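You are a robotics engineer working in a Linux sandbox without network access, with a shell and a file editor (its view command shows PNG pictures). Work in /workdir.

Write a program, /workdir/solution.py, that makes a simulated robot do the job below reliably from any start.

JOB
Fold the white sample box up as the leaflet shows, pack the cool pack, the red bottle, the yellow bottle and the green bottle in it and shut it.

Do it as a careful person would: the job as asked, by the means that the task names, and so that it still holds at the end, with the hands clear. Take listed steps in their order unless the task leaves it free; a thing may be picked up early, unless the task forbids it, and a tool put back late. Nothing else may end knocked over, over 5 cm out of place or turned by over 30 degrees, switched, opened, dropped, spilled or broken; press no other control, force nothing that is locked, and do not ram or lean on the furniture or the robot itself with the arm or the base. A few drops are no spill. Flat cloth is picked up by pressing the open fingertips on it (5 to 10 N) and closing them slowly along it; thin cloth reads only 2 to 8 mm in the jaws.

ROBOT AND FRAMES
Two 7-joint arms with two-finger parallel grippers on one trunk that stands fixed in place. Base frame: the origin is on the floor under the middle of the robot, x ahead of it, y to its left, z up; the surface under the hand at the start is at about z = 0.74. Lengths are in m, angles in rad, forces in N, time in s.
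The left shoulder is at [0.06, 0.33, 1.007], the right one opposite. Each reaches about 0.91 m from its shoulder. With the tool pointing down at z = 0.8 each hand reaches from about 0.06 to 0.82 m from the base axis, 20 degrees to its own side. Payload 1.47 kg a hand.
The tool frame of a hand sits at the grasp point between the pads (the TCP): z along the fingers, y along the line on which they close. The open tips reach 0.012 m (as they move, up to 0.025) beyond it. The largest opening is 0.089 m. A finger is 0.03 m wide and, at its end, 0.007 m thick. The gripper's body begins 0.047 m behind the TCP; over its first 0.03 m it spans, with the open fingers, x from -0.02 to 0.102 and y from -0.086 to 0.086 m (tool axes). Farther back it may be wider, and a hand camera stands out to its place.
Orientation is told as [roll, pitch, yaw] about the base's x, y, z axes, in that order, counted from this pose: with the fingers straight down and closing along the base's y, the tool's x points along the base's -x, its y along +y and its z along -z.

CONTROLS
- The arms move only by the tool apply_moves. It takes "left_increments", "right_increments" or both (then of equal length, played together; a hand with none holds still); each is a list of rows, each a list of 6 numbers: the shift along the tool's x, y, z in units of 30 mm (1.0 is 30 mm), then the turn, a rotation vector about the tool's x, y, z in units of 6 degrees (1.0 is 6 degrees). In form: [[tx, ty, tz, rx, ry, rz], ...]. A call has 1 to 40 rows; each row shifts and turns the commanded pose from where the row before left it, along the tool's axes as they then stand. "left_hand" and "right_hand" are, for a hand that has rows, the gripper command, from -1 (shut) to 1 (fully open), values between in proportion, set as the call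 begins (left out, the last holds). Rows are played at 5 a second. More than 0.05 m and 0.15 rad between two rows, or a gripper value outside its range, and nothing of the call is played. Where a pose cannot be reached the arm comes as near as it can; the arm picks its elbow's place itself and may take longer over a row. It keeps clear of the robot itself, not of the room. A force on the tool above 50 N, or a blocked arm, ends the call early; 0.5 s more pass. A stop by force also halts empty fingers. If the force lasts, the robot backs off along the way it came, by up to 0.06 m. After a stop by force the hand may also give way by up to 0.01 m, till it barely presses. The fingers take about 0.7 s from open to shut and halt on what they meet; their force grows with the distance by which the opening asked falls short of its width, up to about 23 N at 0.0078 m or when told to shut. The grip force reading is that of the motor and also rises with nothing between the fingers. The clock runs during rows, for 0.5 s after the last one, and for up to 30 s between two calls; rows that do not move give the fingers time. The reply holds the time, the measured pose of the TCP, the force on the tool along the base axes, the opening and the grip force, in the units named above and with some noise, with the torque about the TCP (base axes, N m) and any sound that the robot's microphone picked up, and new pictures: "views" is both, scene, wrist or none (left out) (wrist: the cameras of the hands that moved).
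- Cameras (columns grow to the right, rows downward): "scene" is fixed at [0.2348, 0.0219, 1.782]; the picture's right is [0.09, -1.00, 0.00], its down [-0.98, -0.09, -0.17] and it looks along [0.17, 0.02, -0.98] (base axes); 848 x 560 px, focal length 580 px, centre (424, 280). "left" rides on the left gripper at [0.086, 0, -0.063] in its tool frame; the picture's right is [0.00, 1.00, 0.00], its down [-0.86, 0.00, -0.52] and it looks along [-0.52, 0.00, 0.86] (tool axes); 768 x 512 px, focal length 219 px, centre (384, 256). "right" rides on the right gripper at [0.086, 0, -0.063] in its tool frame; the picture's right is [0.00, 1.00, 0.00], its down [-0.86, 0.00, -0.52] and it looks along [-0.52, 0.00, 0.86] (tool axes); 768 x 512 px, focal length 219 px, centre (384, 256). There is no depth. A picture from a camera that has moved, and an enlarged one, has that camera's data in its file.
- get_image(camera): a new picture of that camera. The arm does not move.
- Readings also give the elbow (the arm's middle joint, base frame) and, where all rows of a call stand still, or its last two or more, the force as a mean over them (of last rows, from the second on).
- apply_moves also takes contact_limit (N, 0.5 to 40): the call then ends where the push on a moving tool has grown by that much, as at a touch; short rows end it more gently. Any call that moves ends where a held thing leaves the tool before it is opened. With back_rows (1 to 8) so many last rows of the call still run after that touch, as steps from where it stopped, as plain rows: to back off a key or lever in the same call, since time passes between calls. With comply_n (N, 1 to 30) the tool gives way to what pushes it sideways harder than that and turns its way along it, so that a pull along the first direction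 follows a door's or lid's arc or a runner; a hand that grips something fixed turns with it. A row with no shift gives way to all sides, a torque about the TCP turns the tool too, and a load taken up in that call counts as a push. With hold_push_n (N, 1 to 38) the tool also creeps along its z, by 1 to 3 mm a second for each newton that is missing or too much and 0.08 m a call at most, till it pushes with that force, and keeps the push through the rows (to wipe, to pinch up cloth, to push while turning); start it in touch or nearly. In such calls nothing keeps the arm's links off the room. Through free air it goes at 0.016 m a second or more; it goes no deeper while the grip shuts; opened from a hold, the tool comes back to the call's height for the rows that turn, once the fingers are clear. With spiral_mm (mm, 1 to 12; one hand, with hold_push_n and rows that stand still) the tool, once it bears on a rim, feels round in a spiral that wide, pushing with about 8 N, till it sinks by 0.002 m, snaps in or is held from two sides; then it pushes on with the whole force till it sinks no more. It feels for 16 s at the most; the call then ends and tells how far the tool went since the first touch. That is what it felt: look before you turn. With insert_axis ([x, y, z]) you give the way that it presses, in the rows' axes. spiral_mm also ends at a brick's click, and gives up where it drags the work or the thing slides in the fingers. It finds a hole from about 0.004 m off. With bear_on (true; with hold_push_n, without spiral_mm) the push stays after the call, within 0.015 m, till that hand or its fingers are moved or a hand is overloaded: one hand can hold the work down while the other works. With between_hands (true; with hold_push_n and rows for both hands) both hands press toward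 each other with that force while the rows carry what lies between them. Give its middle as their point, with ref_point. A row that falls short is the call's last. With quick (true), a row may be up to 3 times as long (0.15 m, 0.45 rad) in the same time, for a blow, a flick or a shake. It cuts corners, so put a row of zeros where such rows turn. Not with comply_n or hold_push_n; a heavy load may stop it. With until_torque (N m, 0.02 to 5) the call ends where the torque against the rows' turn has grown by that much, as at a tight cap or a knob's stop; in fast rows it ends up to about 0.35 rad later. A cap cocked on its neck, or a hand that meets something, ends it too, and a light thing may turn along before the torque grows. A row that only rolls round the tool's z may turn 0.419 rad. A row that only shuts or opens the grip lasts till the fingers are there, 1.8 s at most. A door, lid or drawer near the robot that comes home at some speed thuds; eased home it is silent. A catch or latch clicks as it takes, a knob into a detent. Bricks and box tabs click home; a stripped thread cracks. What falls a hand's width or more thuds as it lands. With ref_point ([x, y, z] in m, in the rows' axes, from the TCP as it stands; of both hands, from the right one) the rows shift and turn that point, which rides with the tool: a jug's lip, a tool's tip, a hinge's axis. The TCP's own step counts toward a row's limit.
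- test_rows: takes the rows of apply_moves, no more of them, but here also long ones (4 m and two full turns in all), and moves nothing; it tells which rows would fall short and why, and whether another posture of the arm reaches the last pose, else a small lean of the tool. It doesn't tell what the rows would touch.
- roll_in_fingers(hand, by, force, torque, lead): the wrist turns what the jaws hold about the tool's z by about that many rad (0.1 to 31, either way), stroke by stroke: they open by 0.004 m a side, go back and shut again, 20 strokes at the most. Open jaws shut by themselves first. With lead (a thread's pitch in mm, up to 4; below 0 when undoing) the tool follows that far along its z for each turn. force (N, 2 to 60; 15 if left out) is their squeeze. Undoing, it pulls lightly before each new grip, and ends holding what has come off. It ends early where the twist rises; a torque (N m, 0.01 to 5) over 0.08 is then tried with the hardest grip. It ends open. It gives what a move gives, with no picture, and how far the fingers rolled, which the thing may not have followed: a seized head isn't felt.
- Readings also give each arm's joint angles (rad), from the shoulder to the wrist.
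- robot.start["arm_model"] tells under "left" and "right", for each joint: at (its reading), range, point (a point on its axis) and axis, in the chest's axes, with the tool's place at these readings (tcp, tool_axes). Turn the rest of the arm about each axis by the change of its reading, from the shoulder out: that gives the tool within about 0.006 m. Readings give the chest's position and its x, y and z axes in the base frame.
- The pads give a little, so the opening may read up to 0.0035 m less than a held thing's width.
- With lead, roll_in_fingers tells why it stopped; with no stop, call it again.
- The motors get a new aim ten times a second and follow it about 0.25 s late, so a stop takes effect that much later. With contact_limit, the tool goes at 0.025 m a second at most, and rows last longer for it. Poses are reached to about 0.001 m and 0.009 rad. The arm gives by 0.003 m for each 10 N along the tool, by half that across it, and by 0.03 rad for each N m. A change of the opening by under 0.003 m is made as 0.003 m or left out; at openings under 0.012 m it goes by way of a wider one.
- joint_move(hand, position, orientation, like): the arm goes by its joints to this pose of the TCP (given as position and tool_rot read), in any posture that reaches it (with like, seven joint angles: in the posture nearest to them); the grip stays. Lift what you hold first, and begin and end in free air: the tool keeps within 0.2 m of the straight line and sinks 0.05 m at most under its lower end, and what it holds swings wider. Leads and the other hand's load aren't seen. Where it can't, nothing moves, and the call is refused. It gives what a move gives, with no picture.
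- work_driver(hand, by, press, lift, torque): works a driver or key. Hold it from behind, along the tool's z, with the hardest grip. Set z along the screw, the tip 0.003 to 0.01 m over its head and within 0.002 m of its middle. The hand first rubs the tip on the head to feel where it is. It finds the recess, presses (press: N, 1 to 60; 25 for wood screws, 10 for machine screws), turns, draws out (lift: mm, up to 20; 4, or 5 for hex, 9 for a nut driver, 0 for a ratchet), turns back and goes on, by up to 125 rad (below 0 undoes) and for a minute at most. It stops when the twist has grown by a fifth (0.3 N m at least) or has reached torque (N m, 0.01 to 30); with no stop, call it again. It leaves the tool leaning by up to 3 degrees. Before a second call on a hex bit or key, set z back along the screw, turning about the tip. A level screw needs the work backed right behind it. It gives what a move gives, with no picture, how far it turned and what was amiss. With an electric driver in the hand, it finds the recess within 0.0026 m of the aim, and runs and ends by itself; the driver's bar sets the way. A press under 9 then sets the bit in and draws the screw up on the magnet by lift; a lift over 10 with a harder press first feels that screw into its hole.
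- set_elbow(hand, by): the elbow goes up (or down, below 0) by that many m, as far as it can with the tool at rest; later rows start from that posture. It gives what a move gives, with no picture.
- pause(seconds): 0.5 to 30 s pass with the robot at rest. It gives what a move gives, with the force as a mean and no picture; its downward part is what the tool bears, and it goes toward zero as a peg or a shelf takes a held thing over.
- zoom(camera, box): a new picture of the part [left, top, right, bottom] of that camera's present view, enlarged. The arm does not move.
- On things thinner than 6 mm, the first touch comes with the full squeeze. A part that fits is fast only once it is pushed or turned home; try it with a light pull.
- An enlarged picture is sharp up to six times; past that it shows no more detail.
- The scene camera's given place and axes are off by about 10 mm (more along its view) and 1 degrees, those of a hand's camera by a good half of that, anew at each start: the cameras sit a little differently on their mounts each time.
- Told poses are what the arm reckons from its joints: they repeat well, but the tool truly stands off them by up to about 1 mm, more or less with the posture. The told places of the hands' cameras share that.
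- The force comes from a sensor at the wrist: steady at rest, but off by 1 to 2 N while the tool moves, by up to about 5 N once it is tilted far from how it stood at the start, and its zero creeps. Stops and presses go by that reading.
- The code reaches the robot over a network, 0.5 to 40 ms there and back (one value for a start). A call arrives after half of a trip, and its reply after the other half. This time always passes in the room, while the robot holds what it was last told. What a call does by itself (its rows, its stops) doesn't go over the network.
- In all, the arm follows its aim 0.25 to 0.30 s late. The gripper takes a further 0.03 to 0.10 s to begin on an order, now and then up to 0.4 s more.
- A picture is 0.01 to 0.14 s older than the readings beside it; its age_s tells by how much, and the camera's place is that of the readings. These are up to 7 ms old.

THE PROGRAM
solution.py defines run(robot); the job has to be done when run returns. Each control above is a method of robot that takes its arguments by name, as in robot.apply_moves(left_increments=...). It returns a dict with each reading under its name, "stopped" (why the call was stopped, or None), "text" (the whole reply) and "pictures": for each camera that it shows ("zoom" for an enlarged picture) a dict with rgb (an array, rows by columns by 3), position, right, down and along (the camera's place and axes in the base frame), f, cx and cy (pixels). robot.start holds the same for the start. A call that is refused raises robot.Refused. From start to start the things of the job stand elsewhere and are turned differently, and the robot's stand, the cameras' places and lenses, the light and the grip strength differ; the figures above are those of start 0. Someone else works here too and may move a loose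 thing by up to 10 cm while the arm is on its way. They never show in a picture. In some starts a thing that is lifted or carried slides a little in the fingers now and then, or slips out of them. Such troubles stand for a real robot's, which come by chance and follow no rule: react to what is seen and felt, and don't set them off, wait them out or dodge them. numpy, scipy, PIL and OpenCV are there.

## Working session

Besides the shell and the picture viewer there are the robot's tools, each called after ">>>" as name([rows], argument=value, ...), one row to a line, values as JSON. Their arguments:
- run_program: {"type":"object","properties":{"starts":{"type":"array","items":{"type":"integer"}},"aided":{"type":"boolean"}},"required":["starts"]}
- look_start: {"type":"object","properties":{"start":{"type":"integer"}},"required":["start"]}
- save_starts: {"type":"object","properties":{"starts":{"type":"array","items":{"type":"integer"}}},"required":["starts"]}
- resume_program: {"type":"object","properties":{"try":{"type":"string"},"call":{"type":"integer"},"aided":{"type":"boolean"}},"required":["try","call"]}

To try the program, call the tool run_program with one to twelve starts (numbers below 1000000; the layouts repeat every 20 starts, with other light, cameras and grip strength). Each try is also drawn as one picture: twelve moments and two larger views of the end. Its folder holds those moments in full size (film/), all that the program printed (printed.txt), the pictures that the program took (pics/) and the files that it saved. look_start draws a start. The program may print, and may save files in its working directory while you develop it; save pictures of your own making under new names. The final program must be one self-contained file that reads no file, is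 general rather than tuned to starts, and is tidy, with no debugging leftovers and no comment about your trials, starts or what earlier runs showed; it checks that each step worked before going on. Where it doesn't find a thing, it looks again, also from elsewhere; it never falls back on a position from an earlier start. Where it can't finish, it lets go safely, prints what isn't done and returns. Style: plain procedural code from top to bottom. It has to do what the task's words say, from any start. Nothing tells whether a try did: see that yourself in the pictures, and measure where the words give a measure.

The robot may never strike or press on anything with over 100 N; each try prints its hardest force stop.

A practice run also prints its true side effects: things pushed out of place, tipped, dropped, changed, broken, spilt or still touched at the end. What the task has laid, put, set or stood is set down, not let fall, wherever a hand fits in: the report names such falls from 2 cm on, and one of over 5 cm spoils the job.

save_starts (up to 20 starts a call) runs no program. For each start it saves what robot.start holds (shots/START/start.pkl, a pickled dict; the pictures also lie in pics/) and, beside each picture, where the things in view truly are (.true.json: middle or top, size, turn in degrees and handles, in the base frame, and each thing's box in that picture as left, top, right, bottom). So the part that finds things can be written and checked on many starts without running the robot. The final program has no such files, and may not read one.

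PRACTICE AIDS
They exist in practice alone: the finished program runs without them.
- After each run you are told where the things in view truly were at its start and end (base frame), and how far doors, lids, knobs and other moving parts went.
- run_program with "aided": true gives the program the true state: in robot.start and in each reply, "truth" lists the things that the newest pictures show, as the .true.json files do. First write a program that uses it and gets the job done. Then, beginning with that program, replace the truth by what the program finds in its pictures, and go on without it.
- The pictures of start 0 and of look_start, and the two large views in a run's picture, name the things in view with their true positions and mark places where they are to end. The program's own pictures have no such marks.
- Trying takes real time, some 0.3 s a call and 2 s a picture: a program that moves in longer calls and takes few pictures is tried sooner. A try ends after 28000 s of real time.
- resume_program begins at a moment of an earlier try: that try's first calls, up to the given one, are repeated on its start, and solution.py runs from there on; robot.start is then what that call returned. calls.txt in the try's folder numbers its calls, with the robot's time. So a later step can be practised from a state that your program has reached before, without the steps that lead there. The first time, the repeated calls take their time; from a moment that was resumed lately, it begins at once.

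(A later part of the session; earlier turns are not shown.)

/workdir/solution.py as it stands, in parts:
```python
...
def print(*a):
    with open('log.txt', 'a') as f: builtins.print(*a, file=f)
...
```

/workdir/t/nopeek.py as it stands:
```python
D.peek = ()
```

>>> resume_program(try="079_start303", call=410, aided=true)

```text
start 303: the program ran to its end; ended at 981 s after 34 calls; force stops 0; side effects: none; picture: runs/081_start303/film.png
truly, at the start (base frame, m): white sample box middle [0.623, 0.116, 0.741], turned -30.0 degrees; cool pack middle [0.543, -0.148, 0.758], turned -6.0 degrees; white sample box inside top [0.624, 0.118, 0.743], turned -30.0 degrees; red bottle middle [0.423, -0.196, 0.763], turned -6.0 degrees; yellow bottle middle [0.43, -0.136, 0.763], turned -6.0 degrees; green bottle middle [0.436, -0.076, 0.763], turned -6.0 degrees; white sample box left front ear middle [0.474, 0.095, 0.741], turned to -0.0 degrees (shut 90.0, open 0.0); white sample box left side middle [0.521, 0.176, 0.741], turned to 0.0 degrees (shut 90.0, open 0.0); white sample board middle [0.483, -0.142, 0.744], turned -6.0 degrees; white sample box left back ear middle [0.566, 0.253, 0.741], turned to 0.0 degrees (shut 90.0, open 0.0); white sample box front wall middle [0.577, 0.038, 0.741], turned to -0.0 degrees (shut 90.0, open 0.0); white sample box wall top middle [0.565, 0.016, 0.741], turned to -0.0 degrees (shut 90.0, open 0.0); white sample box inner wall middle [0.552, -0.005, 0.741], turned to 0.0 degrees (shut 90.0, open 0.0); white sample box back wall middle [0.668, 0.195, 0.741], turned to -0.0 degrees (shut 90.0, open 0.0); white sample box left lid wing middle [0.619, 0.325, 0.741], turned to 0.0 degrees (shut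 90.0, open 0.0); white sample box lid middle [0.711, 0.269, 0.741], turned to 0.0 degrees (shut 90.0, open 0.0)
truly, at the end (base frame, m): white sample box inside top [0.445, 0.219, 0.743], turned -91.0 degrees; white sample box wall top middle [0.377, 0.22, 0.785], turned to 83.7 degrees (shut 90.0, open 0.0); white sample box lid middle [0.451, 0.219, 0.785], turned to 92.3 degrees (shut 90.0, open 0.0); white sample box lid flap middle [0.386, 0.22, 0.769], turned to 87.0 degrees (shut 90.0, open 0.0); white sample box inner wall middle [0.381, 0.22, 0.764], turned to 95.3 degrees (shut 90.0, open 0.0); white sample box front wall middle [0.374, 0.221, 0.763], turned to 89.3 degrees (shut 90.0, open 0.0); white sample box right lid wing middle [0.446, 0.126, 0.769], turned to 87.2 degrees (shut 90.0, open 0.0); white sample box left lid wing middle [0.45, 0.312, 0.769], turned to 87.2 degrees (shut 90.0, open 0.0); white sample box right side middle [0.441, 0.122, 0.763], turned to 89.0 degrees (shut 90.0, open 0.0); white sample box left side middle [0.445, 0.316, 0.763], turned to 89.0 degrees (shut 90.0, open 0.0); white sample box back wall middle [0.514, 0.218, 0.763], turned to 87.0 degrees (shut 90.0, open 0.0); white sample box left back ear middle [0.511, 0.29, 0.763], turned to 89.4 degrees (shut 90.0, open 0.0); white sample board middle [0.483, -0.142, 0.744], turned -6.0 degrees; blue work t-shirt middle [0.755, 0.668, 0.784], its own corners (two of the hem, then the upper outer ends) [[0.849, 0.677, 0.745], [0.744, 0.649, 0.742], [0.835, 0.797, 0.752], [0.824, 0.608, 0.741]], the middle of its top edge [0.644, 0.7, 0.745], 12% lying open
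truly, parts that move: white sample box left front ear turns from 90 (shut) to 0 (open) degrees: -0 at the start, -17.9 to 169.2 on the way, 89.5 at the end; white sample box left side turns from 90 (shut) to 0 (open) degrees: 0 at the start, 0 to 143.1 on the way, 89 at the end; white sample box left back ear turns from 90 (shut) to 0 (open) degrees: 0 at the start, -17.8 to 172 on the way, 89.4 at the end; white sample box front wall turns from 90 (shut) to 0 (open) degrees: -0 at the start, -0 to 91.6 on the way, 89.3 at the end; white sample box wall top turns from 90 (shut) to 0 (open) degrees: -0 at the start, -0 to 97.5 on the way, 83.7 at the end; white sample box inner wall turns from 90 (shut) to 0 (open) degrees: 0 at the start, 0 to 109.2 on the way, 95.3 at the end; white sample box back wall turns from 90 (shut) to 0 (open) degrees: -0 at the start, -0.1 to 90 on the way, 87 at the end; white sample box left lid wing turns from 90 (shut) to 0 (open) degrees: 0 at the start, -0.3 to 105.1 on the way, 87.2 at the end
```

```bash
cd /workdir && ls src && cat fin.sh && tail -30 runs/081_start303/log.txt
```

```text
a_head.py
b_model.py
c_vision.py
d_motion.py
e_survey.py
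f_plan.py
g_tray.py
h_lid.py
i_items.py
j_pack.py
k_shut.py
y_main.py
#!/bin/bash
cd /workdir; python3 - <<'P'
import glob
open('solution.py', 'w').write('\n\n\n'.join(open(f).read().strip('\n') for f in sorted(glob.glob('src/[a-y]_*.py'))) + '\n')
P
python3 -m py_compile solution.py && wc -l solution.py && md5sum solution.py
[379] t886 LID 23s m178 box 442 220 -92.2 seen 0.61 err [-1.1 -0.6] 0.1 front 90/89 top 84/84 inner 95/95 back 86/? lid 88/88 flap 41/40 ls 89/89 lfe 90/90 lbe 90/? lw 87/87 rs 89/89 rfe 90/90 rbe 89/? rw 87/87
[386] t935 LID 4s m285 box 446 220 -91.5 seen 0.81 err [-0.3 -1.2] -0.4 front 90/89 top 84/84 inner 95/95 back 83/? lid 73/71 flap 48/49 ls 89/89 lfe 90/90 lbe 90/? lw 87/86 rs 89/89 rfe 90/90 rbe 89/? rw 87/86
   [399] STOP stopped in row 3 (left hand): the held thing left the tool; the commanded pose is now the 
[403] t970 LID 4s m242 box 442 220 -91.3 seen 0.80 err [-0.6 -0.9] -0.1 front 90/89 top 84/84 inner 95/95 back 85/? lid 83/82 flap 86/91 ls 89/89 lfe 90/90 lbe 90/? lw 87/87 rs 89/89 rfe 90/90 rbe 89/? rw 87/87
[409] t981 LID 24s m305 box 442 220 -91.4 seen 0.74 err [-0.7 -0.7] -0.2 front 90/89 top 84/84 inner 95/95 back 88/? lid 91/92 flap 92/87 ls 89/89 lfe 90/90 lbe 90/? lw 87/87 rs 89/89 rfe 90/90 rbe 89/? rw 87/87
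[409] t981 shut box 442 220 -91.4 seen 0.74 err [-0.7 -0.7] -0.2 front 90/89 top 84/84 inner 95/95 back 88/? lid 91/92 flap 92/87 ls 89/89 lfe 90/90 lbe 90/? lw 87/87 rs 89/89 rfe 90/90 rbe 89/? rw 87/87
```

```bash
cd /workdir && cat src/k_shut.py
```

```text
# ---------------------------------------------------------------- step 9: shutting the box

LID_SHAPES = [{'back': back, 'lid': lid, 'flap': flap, 'left wing': wing, 'right wing': wing}
              for back, lid, flap, wing in ((42, 15, 55, 52), (89, 61, 55, 87), (88, 68, 55, 87),
                                            (87, 81, 92, 87), (87, 87, 43, 87), (87, 92, 87, 87))]


def over_lid(z):
    """The right hand's shut fingers at this height over the lid's front, its camera before the box."""
    return on_box(vec(0, -43, z + 1.8), turn(EY, 15) @ axes(-UP, -EY))


def look_at_lid():
    """See from before and from above the box how far the lid, its wings and its flap have come."""
    for height in (140, 180, 220):
        travel(dict(left=on_box(vec(-165, 30, height + 20), axes(vec(0.2, 0.2, -1), EY)), right=over_lid(height)),
               125, dict(left=0, right=0))
        if track(HANDS, {'lid': (-5, 95)}, LID_SHAPES):
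            return
    raise Trouble('the box is not to be seen')


def lid_slope():
    return 180 - S.box['back'] - S.box['lid']


def lid_point(back, lid, along, inward, x=0):
    """A point so far along the lid from its crease and so far in from it."""
    return vec(x, 69 + 43 * cos(back) + along * cos(back + lid) - inward * sin(back + lid),
               1.5 + 43 * sin(back) + along * sin(back + lid) + inward * cos(back + lid))


def wing_push(hand, back, lid, wing, twist=35, off=0):
    """The half open fingers behind a wing: one presses it in, the other lies on the lid's edge."""
    s, gap = SIGN[hand], 32
    rot = turn(EY, 35 * s) @ axes(-UP, vec(sin(twist) * s, cos(twist), 0))
    rear = np.sign(rot[1, 1])
    normal = lid_point(back, lid, 0, 1) - lid_point(back, lid, 0, 0)
    inward = -rear * gap * normal @ rot[:, 1] - max(0, 30 * normal @ rot[:, 0]) - 1.5 if twist == 35 else 17
    x = 89.4 + (inward * cos(wing) + 1.5) / sin(wing) + 7 * max(0, sin(twist - wing)) + off
    return on_box(lid_point(back, lid, 100, inward, s * x), rot, gap, (-15, -rear * gap / 2))


def push_wings(stages, **how):
    move({hand: [wing_push(hand, *stage) for stage in stages] for hand in HANDS}, settle=2, **how)


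def tuck_wings():
    """Bring the lid up and over with both hands, its wings pressed in so that they pass inside the sides."""
    def above():
        poses = {hand: wing_push(hand, 45, 0, 50, 90, 45) for hand in HANDS}
        return {hand: (position + UP * 60, rot) for hand, (position, rot) in poses.items()}

    place_tray()
    hover(above, dict(left=32, right=32), 150)
    push_wings([(45, 0, 50, 90, 35), (24, 0, 50, 90, 30)])
    rest = {hand: force(hand) for hand in HANDS}
    push_wings([(24, 0, 50, 90), (35, 0, 50, 90), (48, 2, 50, 90), (60, 4, 52, 90), (72, 5, 54, 90),
                (83, 7, 56, 90)], step=12)
    push_wings([(84, 7, 65, 78), (85, 7, 75, 64), (86, 8, 86, 50), (87, 8, 97)], step=8, swing=4.5)
    for angles in ((12, 20, 28, 36), (44, 52, 58), (64, 69)):
        push_wings([(90, lid, 97) for lid in angles], step=8)
        if any(force(hand)[2] - rest[hand][2] > 14 for hand in HANDS):
            raise Trouble('a wing has landed on a side')
    push_wings([(90, 69, 97, 35, 5)], step=4)
    move({hand: shifted(hand, vec(30 * SIGN[hand], 0, 45)) for hand in HANDS})
    S.box.update(zip('xy', box_point(-5 * EY)))


def straddle(slope, back=0, up=0):
    """The left hand's open fingers astride the lid's crease: one behind the box, one on the lid."""
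    gap, rot = 80, turn(EX, -slope - 7) @ axes(-UP, -EX)
    height = 44.5 + (1.5 - 1.5 * sin(slope) - gap * sin(7)) / cos(slope)
    return on_box(vec(0, 70.5 + back, height + up), rot, gap, (0, np.sign(rot[1, 1]) * gap / 2))


def tuck_flap():
    """With the left hand backing the box, press the flap in and the lid down till the flap is behind the wall."""
    def finger(tip):
        return on_box(tip + 12 * EX, turn(EY, 15) @ turn(EX, 15) @ axes(-UP, -EY), point=(-15, 0))

    def on_flap(slope, angle):
        return finger(lid_point(90, 90 - slope, 128.3 + 21.5 * cos(angle) + 1.5 * sin(angle),
                                21.5 * sin(angle) - 1.5 * cos(angle)) + 3.5 * EY)

    slope = lid_slope() + 1
    travel({'right': finger(vec(0, -95, 115))}, 125)
    travel({'left': straddle(slope, 15, 40)}, 125, {'left': 80})
    go('left', straddle(slope, 15, 12), settle=2)
    go('left', [straddle(slope, 15), straddle(slope, 0.5)], step=4, settle=2)
    check_place(HANDS, 7)
    slope, flap = np.clip(lid_slope(), slope - 4, slope + 1), min(S.box['flap'], 55)
    edge = lid_point(90, 90 - slope, 128.3 + 34 * cos(flap), 34 * sin(flap)) + 2 * UP
    lower('right', finger(edge - 14 * EY))
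    move(dict(left=straddle(slope, 0.5), right=[finger(edge)] + [on_flap(slope, a) for a in (84, 96, 108)]),
         step=4, settle=2)
    for slopes in np.linspace(slope, 11.5, 7)[1:].reshape(3, 2):
        move(dict(left=[straddle(slope, 0.5, -2.5) for slope in slopes],
                  right=[on_flap(slope, 108) for slope in slopes]), step=4, settle=2)
    go('right', [finger(vec(0, -70, 52)), finger(vec(0, -80, 85))], step=10)
    go('left', [shifted('left', vec(*by)) for by in ((0, 4, 12), (0, 29, 62), (-200, 29, 130))])


def lift_lid():
    """Get a finger under a flap that has come down before the front wall, and lift the lid by it."""
    def finger(y, z):
        return on_box(vec(30, y, z), axes(vec(-0.3, sin(33), -cos(33)), EX))

    travel({'right': finger(-105, 80)}, 100)
    lower('right', finger(-100, 16))
    go('right', [finger(-79, 16), finger(-79, 45), finger(-76, 68)], step=5, settle=2)
    go('right', [finger(-100, 62), finger(-105, 110)], step=10)


def press_lid():
    """Press the lid's front down till it is flush, and feel how high it then stands."""
    go('right', over_lid(85), settle=2)
    rest = force('right')[2]
    go('right', over_lid(44.5), step=20, settle=2, touch=15)
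    S.flush = force('right')[2] > rest + 1.5 and fingertips('right')[2] < 52
    go('right', over_lid(100), step=10)


def shut_lid():
    """Take the steps that the lid's slope calls for."""
    S.flush = False
    for step, low, high in ((lift_lid, -10, 13), (tuck_wings, 38, 190), (tuck_flap, 13, 38)):
        if low <= lid_slope() < high:
            step()
            look_at_lid()
    if lid_slope() < 18:
        press_lid()


def shut():
    work(shut_lid, look_at_lid, lambda: S.flush and lid_slope() < 4, 5)
```

```bash
cd /workdir && ./fin.sh && awk 'length>119' solution.py | head; python3 -m pyflakes solution.py 2>/dev/null | head; cp -r src /tmp/src_082; cp solution.py /tmp/solution_082.py; python3 - <<'P'
import re,ast
s=open('solution.py').read()
t=ast.parse(s)
names=[n.name for n in t.body if isinstance(n,(ast.FunctionDef,ast.ClassDef))]
for n in t.body:
    if isinstance(n,ast.Assign):
        for x in n.targets:
            for y in ast.walk(x):
                if isinstance(y,ast.Name): names.append(y.id)
for n in names:
    if len(re.findall(r'\b'+n+r'\b',s))<2: print('unused',n)
P
```

```text
1892 solution.py
bdab9686931ad0cc55e0237511400010  solution.py
```

>>> run_program(starts=[303,304])

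```text
start 303: the program ran to its end; ended at 957 s after 455 calls; force stops 0; side effects: none; picture: runs/082_start303/film.png
truly, at the start (base frame, m): white sample box middle [0.623, 0.116, 0.741], turned -30.0 degrees; cool pack middle [0.543, -0.148, 0.758], turned -6.0 degrees; white sample box inside top [0.624, 0.118, 0.743], turned -30.0 degrees; red bottle middle [0.423, -0.196, 0.763], turned -6.0 degrees; yellow bottle middle [0.43, -0.136, 0.763], turned -6.0 degrees; green bottle middle [0.436, -0.076, 0.763], turned -6.0 degrees; white sample box left front ear middle [0.474, 0.095, 0.741], turned to -0.0 degrees (shut 90.0, open 0.0); white sample box left side middle [0.521, 0.176, 0.741], turned to 0.0 degrees (shut 90.0, open 0.0); white sample board middle [0.483, -0.142, 0.744], turned -6.0 degrees; white sample box left back ear middle [0.566, 0.253, 0.741], turned to 0.0 degrees (shut 90.0, open 0.0); white sample box front wall middle [0.577, 0.038, 0.741], turned to -0.0 degrees (shut 90.0, open 0.0); white sample box wall top middle [0.565, 0.016, 0.741], turned to -0.0 degrees (shut 90.0, open 0.0); white sample box inner wall middle [0.552, -0.005, 0.741], turned to 0.0 degrees (shut 90.0, open 0.0); white sample box back wall middle [0.668, 0.195, 0.741], turned to -0.0 degrees (shut 90.0, open 0.0); white sample box left lid wing middle [0.619, 0.325, 0.741], turned to 0.0 degrees (shut 90.0, open 0.0); white sample box lid middle [0.711, 0.269, 0.741], turned to 0.0 degrees (shut 90.0, open 0.0)
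truly, at the end (base frame, m): white sample box inside top [0.454, 0.215, 0.743], turned -90.0 degrees; white sample box wall top middle [0.386, 0.215, 0.785], turned to 84.2 degrees (shut 90.0, open 0.0); white sample box lid middle [0.459, 0.215, 0.785], turned to 92.3 degrees (shut 90.0, open 0.0); white sample box lid flap middle [0.395, 0.215, 0.769], turned to 87.0 degrees (shut 90.0, open 0.0); white sample box inner wall middle [0.39, 0.215, 0.764], turned to 94.8 degrees (shut 90.0, open 0.0); white sample box front wall middle [0.383, 0.215, 0.763], turned to 89.3 degrees (shut 90.0, open 0.0); white sample box right lid wing middle [0.457, 0.122, 0.769], turned to 87.2 degrees (shut 90.0, open 0.0); white sample box left lid wing middle [0.457, 0.307, 0.769], turned to 87.2 degrees (shut 90.0, open 0.0); white sample box right side middle [0.452, 0.118, 0.763], turned to 89.0 degrees (shut 90.0, open 0.0); white sample box left side middle [0.452, 0.311, 0.763], turned to 89.0 degrees (shut 90.0, open 0.0); white sample box back wall middle [0.523, 0.215, 0.763], turned to 87.0 degrees (shut 90.0, open 0.0); white sample box left back ear middle [0.518, 0.287, 0.763], turned to 89.4 degrees (shut 90.0, open 0.0); white sample board middle [0.483, -0.142, 0.744], turned -6.0 degrees; blue work t-shirt middle [0.755, 0.668, 0.784], its own corners (two of the hem, then the upper outer ends) [[0.849, 0.677, 0.745], [0.744, 0.649, 0.742], [0.835, 0.797, 0.752], [0.824, 0.608, 0.741]], the middle of its top edge [0.644, 0.7, 0.745], 12% lying open
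truly, parts that move: white sample box left front ear turns from 90 (shut) to 0 (open) degrees: -0 at the start, -17.8 to 171.5 on the way, 89.5 at the end; white sample box left side turns from 90 (shut) to 0 (open) degrees: 0 at the start, 0 to 143 on the way, 89 at the end; white sample box left back ear turns from 90 (shut) to 0 (open) degrees: 0 at the start, -17.8 to 172 on the way, 89.4 at the end; white sample box front wall turns from 90 (shut) to 0 (open) degrees: -0 at the start, -0 to 91.7 on the way, 89.3 at the end; white sample box wall top turns from 90 (shut) to 0 (open) degrees: -0 at the start, -0 to 97.1 on the way, 84.2 at the end; white sample box inner wall turns from 90 (shut) to 0 (open) degrees: 0 at the start, 0 to 109.2 on the way, 94.8 at the end; white sample box back wall turns from 90 (shut) to 0 (open) degrees: -0 at the start, -0.2 to 87 on the way, 87 at the end; white sample box left lid wing turns from 90 (shut) to 0 (open) degrees: 0 at the start, -1.6 to 103.7 on the way, 87.2 at the end
The box is folded, packed and shut.

start 304: the program ran to its end; ended at 889 s after 431 calls; force stops 0; side effects: none; picture: runs/082_start304/film.png
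truly, at the start (base frame, m): white sample box middle [0.468, 0.206, 0.741], turned 98.0 degrees; cool pack middle [0.482, -0.045, 0.758], turned 44.0 degrees; white sample box inside top [0.467, 0.205, 0.743], turned 98.0 degrees; red bottle middle [0.441, -0.166, 0.763], turned 44.0 degrees; yellow bottle middle [0.4, -0.123, 0.763], turned 44.0 degrees; green bottle middle [0.358, -0.08, 0.763], turned 44.0 degrees; white sample board middle [0.438, -0.086, 0.744], turned 44.0 degrees; white sample box back wall middle [0.378, 0.194, 0.741], turned to -0.0 degrees (shut 90.0, open 0.0); white sample box left side middle [0.484, 0.088, 0.741], turned to 0.0 degrees (shut 90.0, open 0.0); white sample box left back ear middle [0.395, 0.077, 0.741], turned to 0.0 degrees (shut 90.0, open 0.0); white sample box lid middle [0.294, 0.183, 0.741], turned to 0.0 degrees (shut 90.0, open 0.0); white sample box front wall middle [0.558, 0.218, 0.741], turned to -0.0 degrees (shut 90.0, open 0.0); white sample box right side middle [0.453, 0.323, 0.741], turned to 0.0 degrees (shut 90.0, open 0.0); white sample box right back ear middle [0.364, 0.311, 0.741], turned to 0.0 degrees (shut 90.0, open 0.0); white sample box left lid wing middle [0.305, 0.075, 0.741], turned to 0.0 degrees (shut 90.0, open 0.0); white sample box wall top middle [0.583, 0.221, 0.741], turned to -0.0 degrees (shut 90.0, open 0.0)
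truly, at the end (base frame, m): white sample box inside top [0.4, 0.235, 0.743], turned -95.0 degrees; white sample box wall top middle [0.332, 0.241, 0.785], turned to 87.6 degrees (shut 90.0, open 0.0); white sample box lid middle [0.405, 0.235, 0.784], turned to 93.4 degrees (shut 90.0, open 0.0); white sample box lid flap middle [0.34, 0.24, 0.766], turned to 86.1 degrees (shut 90.0, open 0.0); white sample box inner wall middle [0.336, 0.241, 0.764], turned to 91.5 degrees (shut 90.0, open 0.0); white sample box front wall middle [0.329, 0.241, 0.763], turned to 89.3 degrees (shut 90.0, open 0.0); white sample box right lid wing middle [0.395, 0.143, 0.768], turned to 87.4 degrees (shut 90.0, open 0.0); white sample box right side middle [0.39, 0.139, 0.763], turned to 89.7 degrees (shut 90.0, open 0.0); white sample box left lid wing middle [0.41, 0.328, 0.768], turned to 87.3 degrees (shut 90.0, open 0.0); white sample box left side middle [0.406, 0.332, 0.763], turned to 89.1 degrees (shut 90.0, open 0.0); white sample box back wall middle [0.468, 0.23, 0.763], turned to 87.0 degrees (shut 90.0, open 0.0); white sample box left back ear middle [0.47, 0.302, 0.763], turned to 89.3 degrees (shut 90.0, open 0.0); white sample board middle [0.438, -0.086, 0.744], turned 44.0 degrees
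truly, parts that move: white sample box back wall turns from 90 (shut) to 0 (open) degrees: -0 at the start, -0.2 to 90.6 on the way, 87 at the end; white sample box left side turns from 90 (shut) to 0 (open) degrees: 0 at the start, 0 to 143.2 on the way, 89.1 at the end; white sample box left back ear turns from 90 (shut) to 0 (open) degrees: 0 at the start, -18.1 to 172 on the way, 89.3 at the end; white sample box lid turns from 90 (shut) to 0 (open) degrees: 0 at the start, -0.1 to 93.4 on the way, 93.4 at the end; white sample box front wall turns from 90 (shut) to 0 (open) degrees: -0 at the start, -0 to 91.7 on the way, 89.3 at the end; white sample box right side turns from 90 (shut) to 0 (open) degrees: 0 at the start, 0 to 140.4 on the way, 89.7 at the end; white sample box right back ear turns from 90 (shut) to 0 (open) degrees: 0 at the start, -11.8 to 172 on the way, 89.2 at the end; white sample box left lid wing turns from 90 (shut) to 0 (open) degrees: 0 at the start, -0.4 to 106.1 on the way, 87.3 at the end
The box is folded, packed and shut.
```

>>> run_program(starts=[400,402,403,404,406,407,408,410,411,413,414,418])

```text
start 400: the program ran to its end; ended at 785 s after 408 calls; force stops 0; side effects: none; picture: runs/083_start400/film.png
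truly, at the start (base frame, m): white sample box middle [0.364, 0.215, 0.741], turned -48.0 degrees; cool pack middle [0.483, -0.037, 0.758], turned 62.0 degrees; white sample box inside top [0.365, 0.217, 0.743], turned -48.0 degrees; red bottle middle [0.482, -0.166, 0.763], turned 62.0 degrees; yellow bottle middle [0.429, -0.137, 0.763], turned 62.0 degrees; green bottle middle [0.376, -0.109, 0.763], turned 62.0 degrees; white sample box right back ear middle [0.51, 0.189, 0.741], turned to 0.0 degrees (shut 90.0, open 0.0); white sample box right side middle [0.444, 0.128, 0.741], turned to 0.0 degrees (shut 90.0, open 0.0); white sample box back wall middle [0.431, 0.276, 0.741], turned to -0.0 degrees (shut 90.0, open 0.0); white sample board middle [0.454, -0.09, 0.744], turned 62.0 degrees; white sample box right lid wing middle [0.569, 0.256, 0.741], turned to 0.0 degrees (shut 90.0, open 0.0); white sample box right front ear middle [0.375, 0.066, 0.741], turned to -0.0 degrees (shut 90.0, open 0.0); white sample box lid middle [0.495, 0.334, 0.741], turned to 0.0 degrees (shut 90.0, open 0.0); white sample box front wall middle [0.297, 0.154, 0.741], turned to -0.0 degrees (shut 90.0, open 0.0); white sample box wall top middle [0.279, 0.138, 0.741], turned to -0.0 degrees (shut 90.0, open 0.0); white sample box left back ear middle [0.352, 0.363, 0.741], turned to 0.0 degrees (shut 90.0, open 0.0)
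truly, at the end (base frame, m): white sample box wall top middle [0.357, 0.223, 0.785], turned to 87.1 degrees (shut 90.0, open 0.0); white sample box lid middle [0.43, 0.222, 0.785], turned to 92.9 degrees (shut 90.0, open 0.0); white sample box lid flap middle [0.365, 0.223, 0.767], turned to 86.5 degrees (shut 90.0, open 0.0); white sample box inner wall middle [0.361, 0.223, 0.764], turned to 91.9 degrees (shut 90.0, open 0.0); white sample box front wall middle [0.354, 0.223, 0.763], turned to 89.3 degrees (shut 90.0, open 0.0); white sample box right lid wing middle [0.426, 0.129, 0.768], turned to 87.3 degrees (shut 90.0, open 0.0); white sample box right side middle [0.422, 0.125, 0.763], turned to 89.4 degrees (shut 90.0, open 0.0); white sample box left lid wing middle [0.429, 0.315, 0.768], turned to 87.3 degrees (shut 90.0, open 0.0); white sample box left side middle [0.425, 0.319, 0.763], turned to 89.1 degrees (shut 90.0, open 0.0); white sample box back wall middle [0.493, 0.221, 0.763], turned to 87.0 degrees (shut 90.0, open 0.0); white sample box left back ear middle [0.49, 0.293, 0.763], turned to 89.3 degrees (shut 90.0, open 0.0); white sample board middle [0.454, -0.09, 0.744], turned 62.0 degrees
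truly, parts that move: white sample box right back ear turns from 90 (shut) to 0 (open) degrees: 0 at the start, -12.2 to 172 on the way, 90.2 at the end; white sample box right side turns from 90 (shut) to 0 (open) degrees: 0 at the start, 0 to 140.7 on the way, 89.4 at the end; white sample box back wall turns from 90 (shut) to 0 (open) degrees: -0 at the start, -0.4 to 87.6 on the way, 87 at the end; white sample box right lid wing turns from 90 (shut) to 0 (open) degrees: 0 at the start, -0.2 to 104.6 on the way, 87.3 at the end; white sample box right front ear turns from 90 (shut) to 0 (open) degrees: -0 at the start, -12.2 to 170 on the way, 89.5 at the end; white sample box lid turns from 90 (shut) to 0 (open) degrees: 0 at the start, -0.1 to 92.9 on the way, 92.9 at the end; white sample box front wall turns from 90 (shut) to 0 (open) degrees: -0 at the start, -0 to 91.7 on the way, 89.3 at the end; white sample box wall top turns from 90 (shut) to 0 (open) degrees: -0 at the start, -0 to 98.1 on the way, 87.1 at the end
The box is folded, packed and shut.

start 402: the program ran to its end; ended at 796 s after 426 calls; force stops 0; side effects: none; picture: runs/083_start402/film.png
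truly, at the start (base frame, m): white sample box middle [0.484, 0.243, 0.741], turned -48.0 degrees; cool pack middle [0.544, 0.017, 0.758], turned 109.0 degrees; white sample box inside top [0.485, 0.244, 0.743], turned -48.0 degrees; red bottle middle [0.638, -0.07, 0.763], turned 109.0 degrees; yellow bottle middle [0.581, -0.09, 0.763], turned 109.0 degrees; green bottle middle [0.524, -0.11, 0.763], turned 109.0 degrees; white sample box left front ear middle [0.335, 0.268, 0.741], turned to -0.0 degrees (shut 90.0, open 0.0); white sample box front wall middle [0.416, 0.182, 0.741], turned to -0.0 degrees (shut 90.0, open 0.0); white sample box wall top middle [0.398, 0.165, 0.741], turned to -0.0 degrees (shut 90.0, open 0.0); white sample box left side middle [0.404, 0.331, 0.741], turned to 0.0 degrees (shut 90.0, open 0.0); white sample box inner wall middle [0.38, 0.149, 0.741], turned to 0.0 degrees (shut 90.0, open 0.0); white sample box left back ear middle [0.471, 0.391, 0.741], turned to 0.0 degrees (shut 90.0, open 0.0); white sample box back wall middle [0.551, 0.304, 0.741], turned to -0.0 degrees (shut 90.0, open 0.0); white sample box right front ear middle [0.495, 0.094, 0.741], turned to -0.0 degrees (shut 90.0, open 0.0); white sample box right side middle [0.563, 0.156, 0.741], turned to 0.0 degrees (shut 90.0, open 0.0); white sample board middle [0.563, -0.039, 0.744], turned 109.0 degrees
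truly, at the end (base frame, m): white sample box inside top [0.407, 0.248, 0.743], turned -91.0 degrees; white sample box wall top middle [0.339, 0.248, 0.785], turned to 83.8 degrees (shut 90.0, open 0.0); white sample box lid middle [0.412, 0.248, 0.785], turned to 92.9 degrees (shut 90.0, open 0.0); white sample box lid flap middle [0.347, 0.248, 0.768], turned to 86.5 degrees (shut 90.0, open 0.0); white sample box inner wall middle [0.343, 0.248, 0.764], turned to 95.2 degrees (shut 90.0, open 0.0); white sample box front wall middle [0.336, 0.249, 0.763], turned to 89.3 degrees (shut 90.0, open 0.0); white sample box right lid wing middle [0.408, 0.155, 0.769], turned to 87.4 degrees (shut 90.0, open 0.0); white sample box right side middle [0.404, 0.151, 0.763], turned to 89.6 degrees (shut 90.0, open 0.0); white sample box left lid wing middle [0.41, 0.34, 0.769], turned to 87.3 degrees (shut 90.0, open 0.0); white sample box left side middle [0.406, 0.345, 0.763], turned to 89.1 degrees (shut 90.0, open 0.0); white sample box back wall middle [0.475, 0.247, 0.763], turned to 87.0 degrees (shut 90.0, open 0.0); white sample box left back ear middle [0.472, 0.319, 0.763], turned to 89.4 degrees (shut 90.0, open 0.0); white sample board middle [0.563, -0.039, 0.744], turned 109.0 degrees
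truly, parts that move: white sample box left front ear turns from 90 (shut) to 0 (open) degrees: -0 at the start, -17.6 to 169.2 on the way, 89.5 at the end; white sample box front wall turns from 90 (shut) to 0 (open) degrees: -0 at the start, -0 to 91.6 on the way, 89.3 at the end; white sample box wall top turns from 90 (shut) to 0 (open) degrees: -0 at the start, -0 to 97.9 on the way, 83.8 at the end; white sample box left side turns from 90 (shut) to 0 (open) degrees: 0 at the start, 0 to 143 on the way, 89.1 at the end; white sample box inner wall turns from 90 (shut) to 0 (open) degrees: 0 at the start, 0 to 100.7 on the way, 95.2 at the end; white sample box left back ear turns from 90 (shut) to 0 (open) degrees: 0 at the start, -17.6 to 172 on the way, 89.4 at the end; white sample box back wall turns from 90 (shut) to 0 (open) degrees: -0 at the start, -0.8 to 90.6 on the way, 87 at the end; white sample box right front ear turns from 90 (shut) to 0 (open) degrees: -0 at the start, -9.2 to 168.3 on the way, 89.5 at the end
The box is folded, packed and shut.

start 403: the program ran to its end; ended at 777 s after 386 calls; force stops 0; side effects: none; picture: runs/083_start403/film.png
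truly, at the start (base frame, m): white sample box middle [0.623, 0.116, 0.741], turned -30.0 degrees; cool pack middle [0.543, -0.148, 0.758], turned -6.0 degrees; white sample box inside top [0.624, 0.118, 0.743], turned -30.0 degrees; red bottle middle [0.423, -0.196, 0.763], turned -6.0 degrees; yellow bottle middle [0.43, -0.136, 0.763], turned -6.0 degrees; green bottle middle [0.436, -0.076, 0.763], turned -6.0 degrees; white sample box left front ear middle [0.474, 0.095, 0.741], turned to -0.0 degrees (shut 90.0, open 0.0); white sample box left side middle [0.521, 0.176, 0.741], turned to 0.0 degrees (shut 90.0, open 0.0); white sample box front wall middle [0.577, 0.038, 0.741], turned to -0.0 degrees (shut 90.0, open 0.0); white sample box wall top middle [0.565, 0.016, 0.741], turned to -0.0 degrees (shut 90.0, open 0.0); white sample box inner wall middle [0.552, -0.005, 0.741], turned to 0.0 degrees (shut 90.0, open 0.0); white sample box left back ear middle [0.566, 0.253, 0.741], turned to 0.0 degrees (shut 90.0, open 0.0); white sample board middle [0.483, -0.142, 0.744], turned -6.0 degrees; white sample box back wall middle [0.668, 0.195, 0.741], turned to -0.0 degrees (shut 90.0, open 0.0); white sample box right front ear middle [0.678, -0.023, 0.741], turned to -0.0 degrees (shut 90.0, open 0.0); white sample box left lid wing middle [0.619, 0.325, 0.741], turned to 0.0 degrees (shut 90.0, open 0.0)
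truly, at the end (base frame, m): white sample box inside top [0.438, 0.22, 0.743], turned -91.0 degrees; white sample box wall top middle [0.37, 0.221, 0.785], turned to 83.7 degrees (shut 90.0, open 0.0); white sample box lid middle [0.443, 0.22, 0.785], turned to 92.6 degrees (shut 90.0, open 0.0); white sample box lid flap middle [0.378, 0.221, 0.768], turned to 86.8 degrees (shut 90.0, open 0.0); white sample box inner wall middle [0.374, 0.221, 0.764], turned to 95.3 degrees (shut 90.0, open 0.0); white sample box front wall middle [0.367, 0.222, 0.763], turned to 89.3 degrees (shut 90.0, open 0.0); white sample box right lid wing middle [0.438, 0.127, 0.769], turned to 87.4 degrees (shut 90.0, open 0.0); white sample box right side middle [0.434, 0.123, 0.763], turned to 89.8 degrees (shut 90.0, open 0.0); white sample box left lid wing middle [0.443, 0.313, 0.769], turned to 87.2 degrees (shut 90.0, open 0.0); white sample box left side middle [0.438, 0.317, 0.763], turned to 89.0 degrees (shut 90.0, open 0.0); white sample box back wall middle [0.506, 0.218, 0.763], turned to 87.0 degrees (shut 90.0, open 0.0); white sample box left back ear middle [0.504, 0.291, 0.763], turned to 89.4 degrees (shut 90.0, open 0.0); white sample board middle [0.483, -0.142, 0.744], turned -6.0 degrees; blue work t-shirt middle [0.755, 0.668, 0.784], its own corners (two of the hem, then the upper outer ends) [[0.849, 0.677, 0.745], [0.744, 0.649, 0.742], [0.835, 0.797, 0.752], [0.824, 0.608, 0.741]], the middle of its top edge [0.644, 0.7, 0.745], 12% lying open
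truly, parts that move: white sample box left front ear turns from 90 (shut) to 0 (open) degrees: -0 at the start, -20.8 to 167.2 on the way, 89.5 at the end; white sample box left side turns from 90 (shut) to 0 (open) degrees: 0 at the start, 0 to 144.3 on the way, 89 at the end; white sample box front wall turns from 90 (shut) to 0 (open) degrees: -0 at the start, -0 to 91.7 on the way, 89.3 at the end; white sample box wall top turns from 90 (shut) to 0 (open) degrees: -0 at the start, -0 to 97.5 on the way, 83.7 at the end; white sample box inner wall turns from 90 (shut) to 0 (open) degrees: 0 at the start, 0 to 100.2 on the way, 95.3 at the end; white sample box left back ear turns from 90 (shut) to 0 (open) degrees: 0 at the start, -20.8 to 172 on the way, 89.4 at the end; white sample box back wall turns from 90 (shut) to 0 (open) degrees: -0 at the start, -0.6 to 90.6 on the way, 87 at the end; white sample box right front ear turns from 90 (shut) to 0 (open) degrees: -0 at the start, -9.6 to 167.3 on the way, 89.5 at the end
The box is folded, packed and shut.

start 404: the program ran to its end; ended at 954 s after 463 calls; force stops 0; side effects: none; picture: runs/083_start404/film.png
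truly, at the start (base frame, m): white sample box middle [0.468, 0.206, 0.741], turned 98.0 degrees; cool pack middle [0.482, -0.045, 0.758], turned 44.0 degrees; white sample box inside top [0.467, 0.205, 0.743], turned 98.0 degrees; red bottle middle [0.441, -0.166, 0.763], turned 44.0 degrees; yellow bottle middle [0.4, -0.123, 0.763], turned 44.0 degrees; green bottle middle [0.358, -0.08, 0.763], turned 44.0 degrees; white sample board middle [0.438, -0.086, 0.744], turned 44.0 degrees; white sample box back wall middle [0.378, 0.194, 0.741], turned to -0.0 degrees (shut 90.0, open 0.0); white sample box left side middle [0.484, 0.088, 0.741], turned to 0.0 degrees (shut 90.0, open 0.0); white sample box left back ear middle [0.395, 0.077, 0.741], turned to 0.0 degrees (shut 90.0, open 0.0); white sample box lid middle [0.294, 0.183, 0.741], turned to 0.0 degrees (shut 90.0, open 0.0); white sample box front wall middle [0.558, 0.218, 0.741], turned to -0.0 degrees (shut 90.0, open 0.0); white sample box right side middle [0.453, 0.323, 0.741], turned to 0.0 degrees (shut 90.0, open 0.0); white sample box right back ear middle [0.364, 0.311, 0.741], turned to 0.0 degrees (shut 90.0, open 0.0); white sample box left lid wing middle [0.305, 0.075, 0.741], turned to 0.0 degrees (shut 90.0, open 0.0); white sample box wall top middle [0.583, 0.221, 0.741], turned to -0.0 degrees (shut 90.0, open 0.0)
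truly, at the end (base frame, m): white sample box wall top middle [0.332, 0.237, 0.785], turned to 86.2 degrees (shut 90.0, open 0.0); white sample box lid middle [0.406, 0.238, 0.785], turned to 92.7 degrees (shut 90.0, open 0.0); white sample box lid flap middle [0.341, 0.237, 0.768], turned to 86.7 degrees (shut 90.0, open 0.0); white sample box inner wall middle [0.336, 0.237, 0.764], turned to 92.8 degrees (shut 90.0, open 0.0); white sample box front wall middle [0.329, 0.237, 0.763], turned to 89.3 degrees (shut 90.0, open 0.0); white sample box right lid wing middle [0.404, 0.145, 0.769], turned to 87.5 degrees (shut 90.0, open 0.0); white sample box left lid wing middle [0.402, 0.33, 0.769], turned to 87.5 degrees (shut 90.0, open 0.0); white sample box right side middle [0.4, 0.141, 0.763], turned to 90.0 degrees (shut 90.0, open 0.0); white sample box left side middle [0.397, 0.334, 0.763], turned to 90.0 degrees (shut 90.0, open 0.0); white sample box back wall middle [0.469, 0.238, 0.763], turned to 87.0 degrees (shut 90.0, open 0.0); white sample box left back ear middle [0.464, 0.31, 0.763], turned to 89.3 degrees (shut 90.0, open 0.0); white sample board middle [0.438, -0.086, 0.744], turned 44.0 degrees
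truly, parts that move: white sample box back wall turns from 90 (shut) to 0 (open) degrees: -0 at the start, -0.8 to 90.6 on the way, 87 at the end; white sample box left side turns from 90 (shut) to 0 (open) degrees: 0 at the start, 0 to 142.3 on the way, 90 at the end; white sample box left back ear turns from 90 (shut) to 0 (open) degrees: 0 at the start, -16.2 to 172 on the way, 89.3 at the end; white sample box lid turns from 90 (shut) to 0 (open) degrees: 0 at the start, -0.1 to 92.7 on the way, 92.7 at the end; white sample box front wall turns from 90 (shut) to 0 (open) degrees: -0 at the start, -0 to 91.6 on the way, 89.3 at the end; white sample box right side turns from 90 (shut) to 0 (open) degrees: 0 at the start, 0 to 139 on the way, 90 at the end; white sample box right back ear turns from 90 (shut) to 0 (open) degrees: 0 at the start, -8.5 to 172 on the way, 89.3 at the end; white sample box left lid wing turns from 90 (shut) to 0 (open) degrees: 0 at the start, -1.1 to 103.7 on the way, 87.5 at the end
The box is folded, packed and shut.

start 406: the program ran to its end; ended at 791 s after 419 calls; force stops 0; side effects: none; picture: runs/083_start406/film.png
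truly, at the start (base frame, m): white sample box middle [0.473, 0.152, 0.741], turned -4.0 degrees; cool pack middle [0.52, -0.296, 0.758], turned -68.0 degrees; white sample box inside top [0.473, 0.154, 0.743], turned -4.0 degrees; red bottle middle [0.421, -0.214, 0.763], turned -68.0 degrees; yellow bottle middle [0.477, -0.191, 0.763], turned -68.0 degrees; green bottle middle [0.532, -0.168, 0.763], turned -68.0 degrees; white sample box front wall middle [0.466, 0.061, 0.741], turned to -0.0 degrees (shut 90.0, open 0.0); white sample box wall top middle [0.465, 0.037, 0.741], turned to -0.0 degrees (shut 90.0, open 0.0); white sample box left side middle [0.355, 0.16, 0.741], turned to 0.0 degrees (shut 90.0, open 0.0); white sample box inner wall middle [0.463, 0.012, 0.741], turned to 0.0 degrees (shut 90.0, open 0.0); white sample box left front ear middle [0.349, 0.067, 0.741], turned to -0.0 degrees (shut 90.0, open 0.0); white sample box back wall middle [0.479, 0.243, 0.741], turned to -0.0 degrees (shut 90.0, open 0.0); white sample box right side middle [0.591, 0.144, 0.741], turned to 0.0 degrees (shut 90.0, open 0.0); white sample box right front ear middle [0.584, 0.051, 0.741], turned to -0.0 degrees (shut 90.0, open 0.0); white sample box left back ear middle [0.361, 0.25, 0.741], turned to 0.0 degrees (shut 90.0, open 0.0); white sample box right back ear middle [0.597, 0.234, 0.741], turned to 0.0 degrees (shut 90.0, open 0.0)
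truly, at the end (base frame, m): white sample box inside top [0.413, 0.227, 0.743], turned -92.0 degrees; white sample box wall top middle [0.346, 0.229, 0.785], turned to 88.0 degrees (shut 90.0, open 0.0); white sample box lid middle [0.419, 0.227, 0.784], turned to 93.0 degrees (shut 90.0, open 0.0); white sample box lid flap middle [0.354, 0.229, 0.767], turned to 86.4 degrees (shut 90.0, open 0.0); white sample box inner wall middle [0.349, 0.229, 0.764], turned to 91.1 degrees (shut 90.0, open 0.0); white sample box front wall middle [0.342, 0.23, 0.763], turned to 89.3 degrees (shut 90.0, open 0.0); white sample box right lid wing middle [0.413, 0.134, 0.768], turned to 87.4 degrees (shut 90.0, open 0.0); white sample box right side middle [0.408, 0.13, 0.763], turned to 89.5 degrees (shut 90.0, open 0.0); white sample box left lid wing middle [0.419, 0.32, 0.768], turned to 87.3 degrees (shut 90.0, open 0.0); white sample box left side middle [0.415, 0.324, 0.763], turned to 89.1 degrees (shut 90.0, open 0.0); white sample box back wall middle [0.482, 0.225, 0.763], turned to 87.0 degrees (shut 90.0, open 0.0); white sample box left back ear middle [0.48, 0.297, 0.763], turned to 89.3 degrees (shut 90.0, open 0.0); blue work t-shirt middle [0.705, 0.668, 0.784], its own corners (two of the hem, then the upper outer ends) [[0.799, 0.677, 0.745], [0.694, 0.649, 0.742], [0.785, 0.797, 0.752], [0.774, 0.608, 0.741]], the middle of its top edge [0.594, 0.7, 0.745], 12% lying open
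truly, parts that move: white sample box front wall turns from 90 (shut) to 0 (open) degrees: -0 at the start, -0 to 91.7 on the way, 89.3 at the end; white sample box wall top turns from 90 (shut) to 0 (open) degrees: -0 at the start, -0 to 97.6 on the way, 88 at the end; white sample box left side turns from 90 (shut) to 0 (open) degrees: 0 at the start, 0 to 145 on the way, 89.1 at the end; white sample box inner wall turns from 90 (shut) to 0 (open) degrees: 0 at the start, 0 to 104.9 on the way, 91.1 at the end; white sample box left front ear turns from 90 (shut) to 0 (open) degrees: -0 at the start, -22.8 to 169.1 on the way, 89.5 at the end; white sample box back wall turns from 90 (shut) to 0 (open) degrees: -0 at the start, -0.3 to 87.8 on the way, 87 at the end; white sample box right side turns from 90 (shut) to 0 (open) degrees: 0 at the start, 0 to 140.3 on the way, 89.5 at the end; white sample box right front ear turns from 90 (shut) to 0 (open) degrees: -0 at the start, -11.7 to 170.3 on the way, 89.5 at the end
The box is folded, packed and shut.

start 407: the program ran to its end; ended at 851 s after 455 calls; force stops 0; side effects: none; picture: runs/083_start407/film.png
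truly, at the start (base frame, m): white sample box middle [0.482, 0.34, 0.741], turned -24.0 degrees; cool pack middle [0.41, -0.183, 0.758], turned -127.0 degrees; white sample box inside top [0.483, 0.342, 0.743], turned -24.0 degrees; red bottle middle [0.43, -0.056, 0.763], turned -127.0 degrees; yellow bottle middle [0.478, -0.092, 0.763], turned -127.0 degrees; green bottle middle [0.526, -0.128, 0.763], turned -127.0 degrees; white sample board middle [0.446, -0.135, 0.744], turned -127.0 degrees; white sample box inner wall middle [0.426, 0.212, 0.741], turned to 0.0 degrees (shut 90.0, open 0.0); white sample box wall top middle [0.436, 0.235, 0.741], turned to -0.0 degrees (shut 90.0, open 0.0); white sample box front wall middle [0.446, 0.257, 0.741], turned to -0.0 degrees (shut 90.0, open 0.0); white sample box left front ear middle [0.337, 0.303, 0.741], turned to -0.0 degrees (shut 90.0, open 0.0); white sample box right front ear middle [0.553, 0.208, 0.741], turned to -0.0 degrees (shut 90.0, open 0.0); white sample box left side middle [0.374, 0.388, 0.741], turned to 0.0 degrees (shut 90.0, open 0.0); white sample box right side middle [0.59, 0.292, 0.741], turned to 0.0 degrees (shut 90.0, open 0.0); white sample box back wall middle [0.519, 0.423, 0.741], turned to -0.0 degrees (shut 90.0, open 0.0); white sample box left back ear middle [0.411, 0.471, 0.741], turned to 0.0 degrees (shut 90.0, open 0.0)
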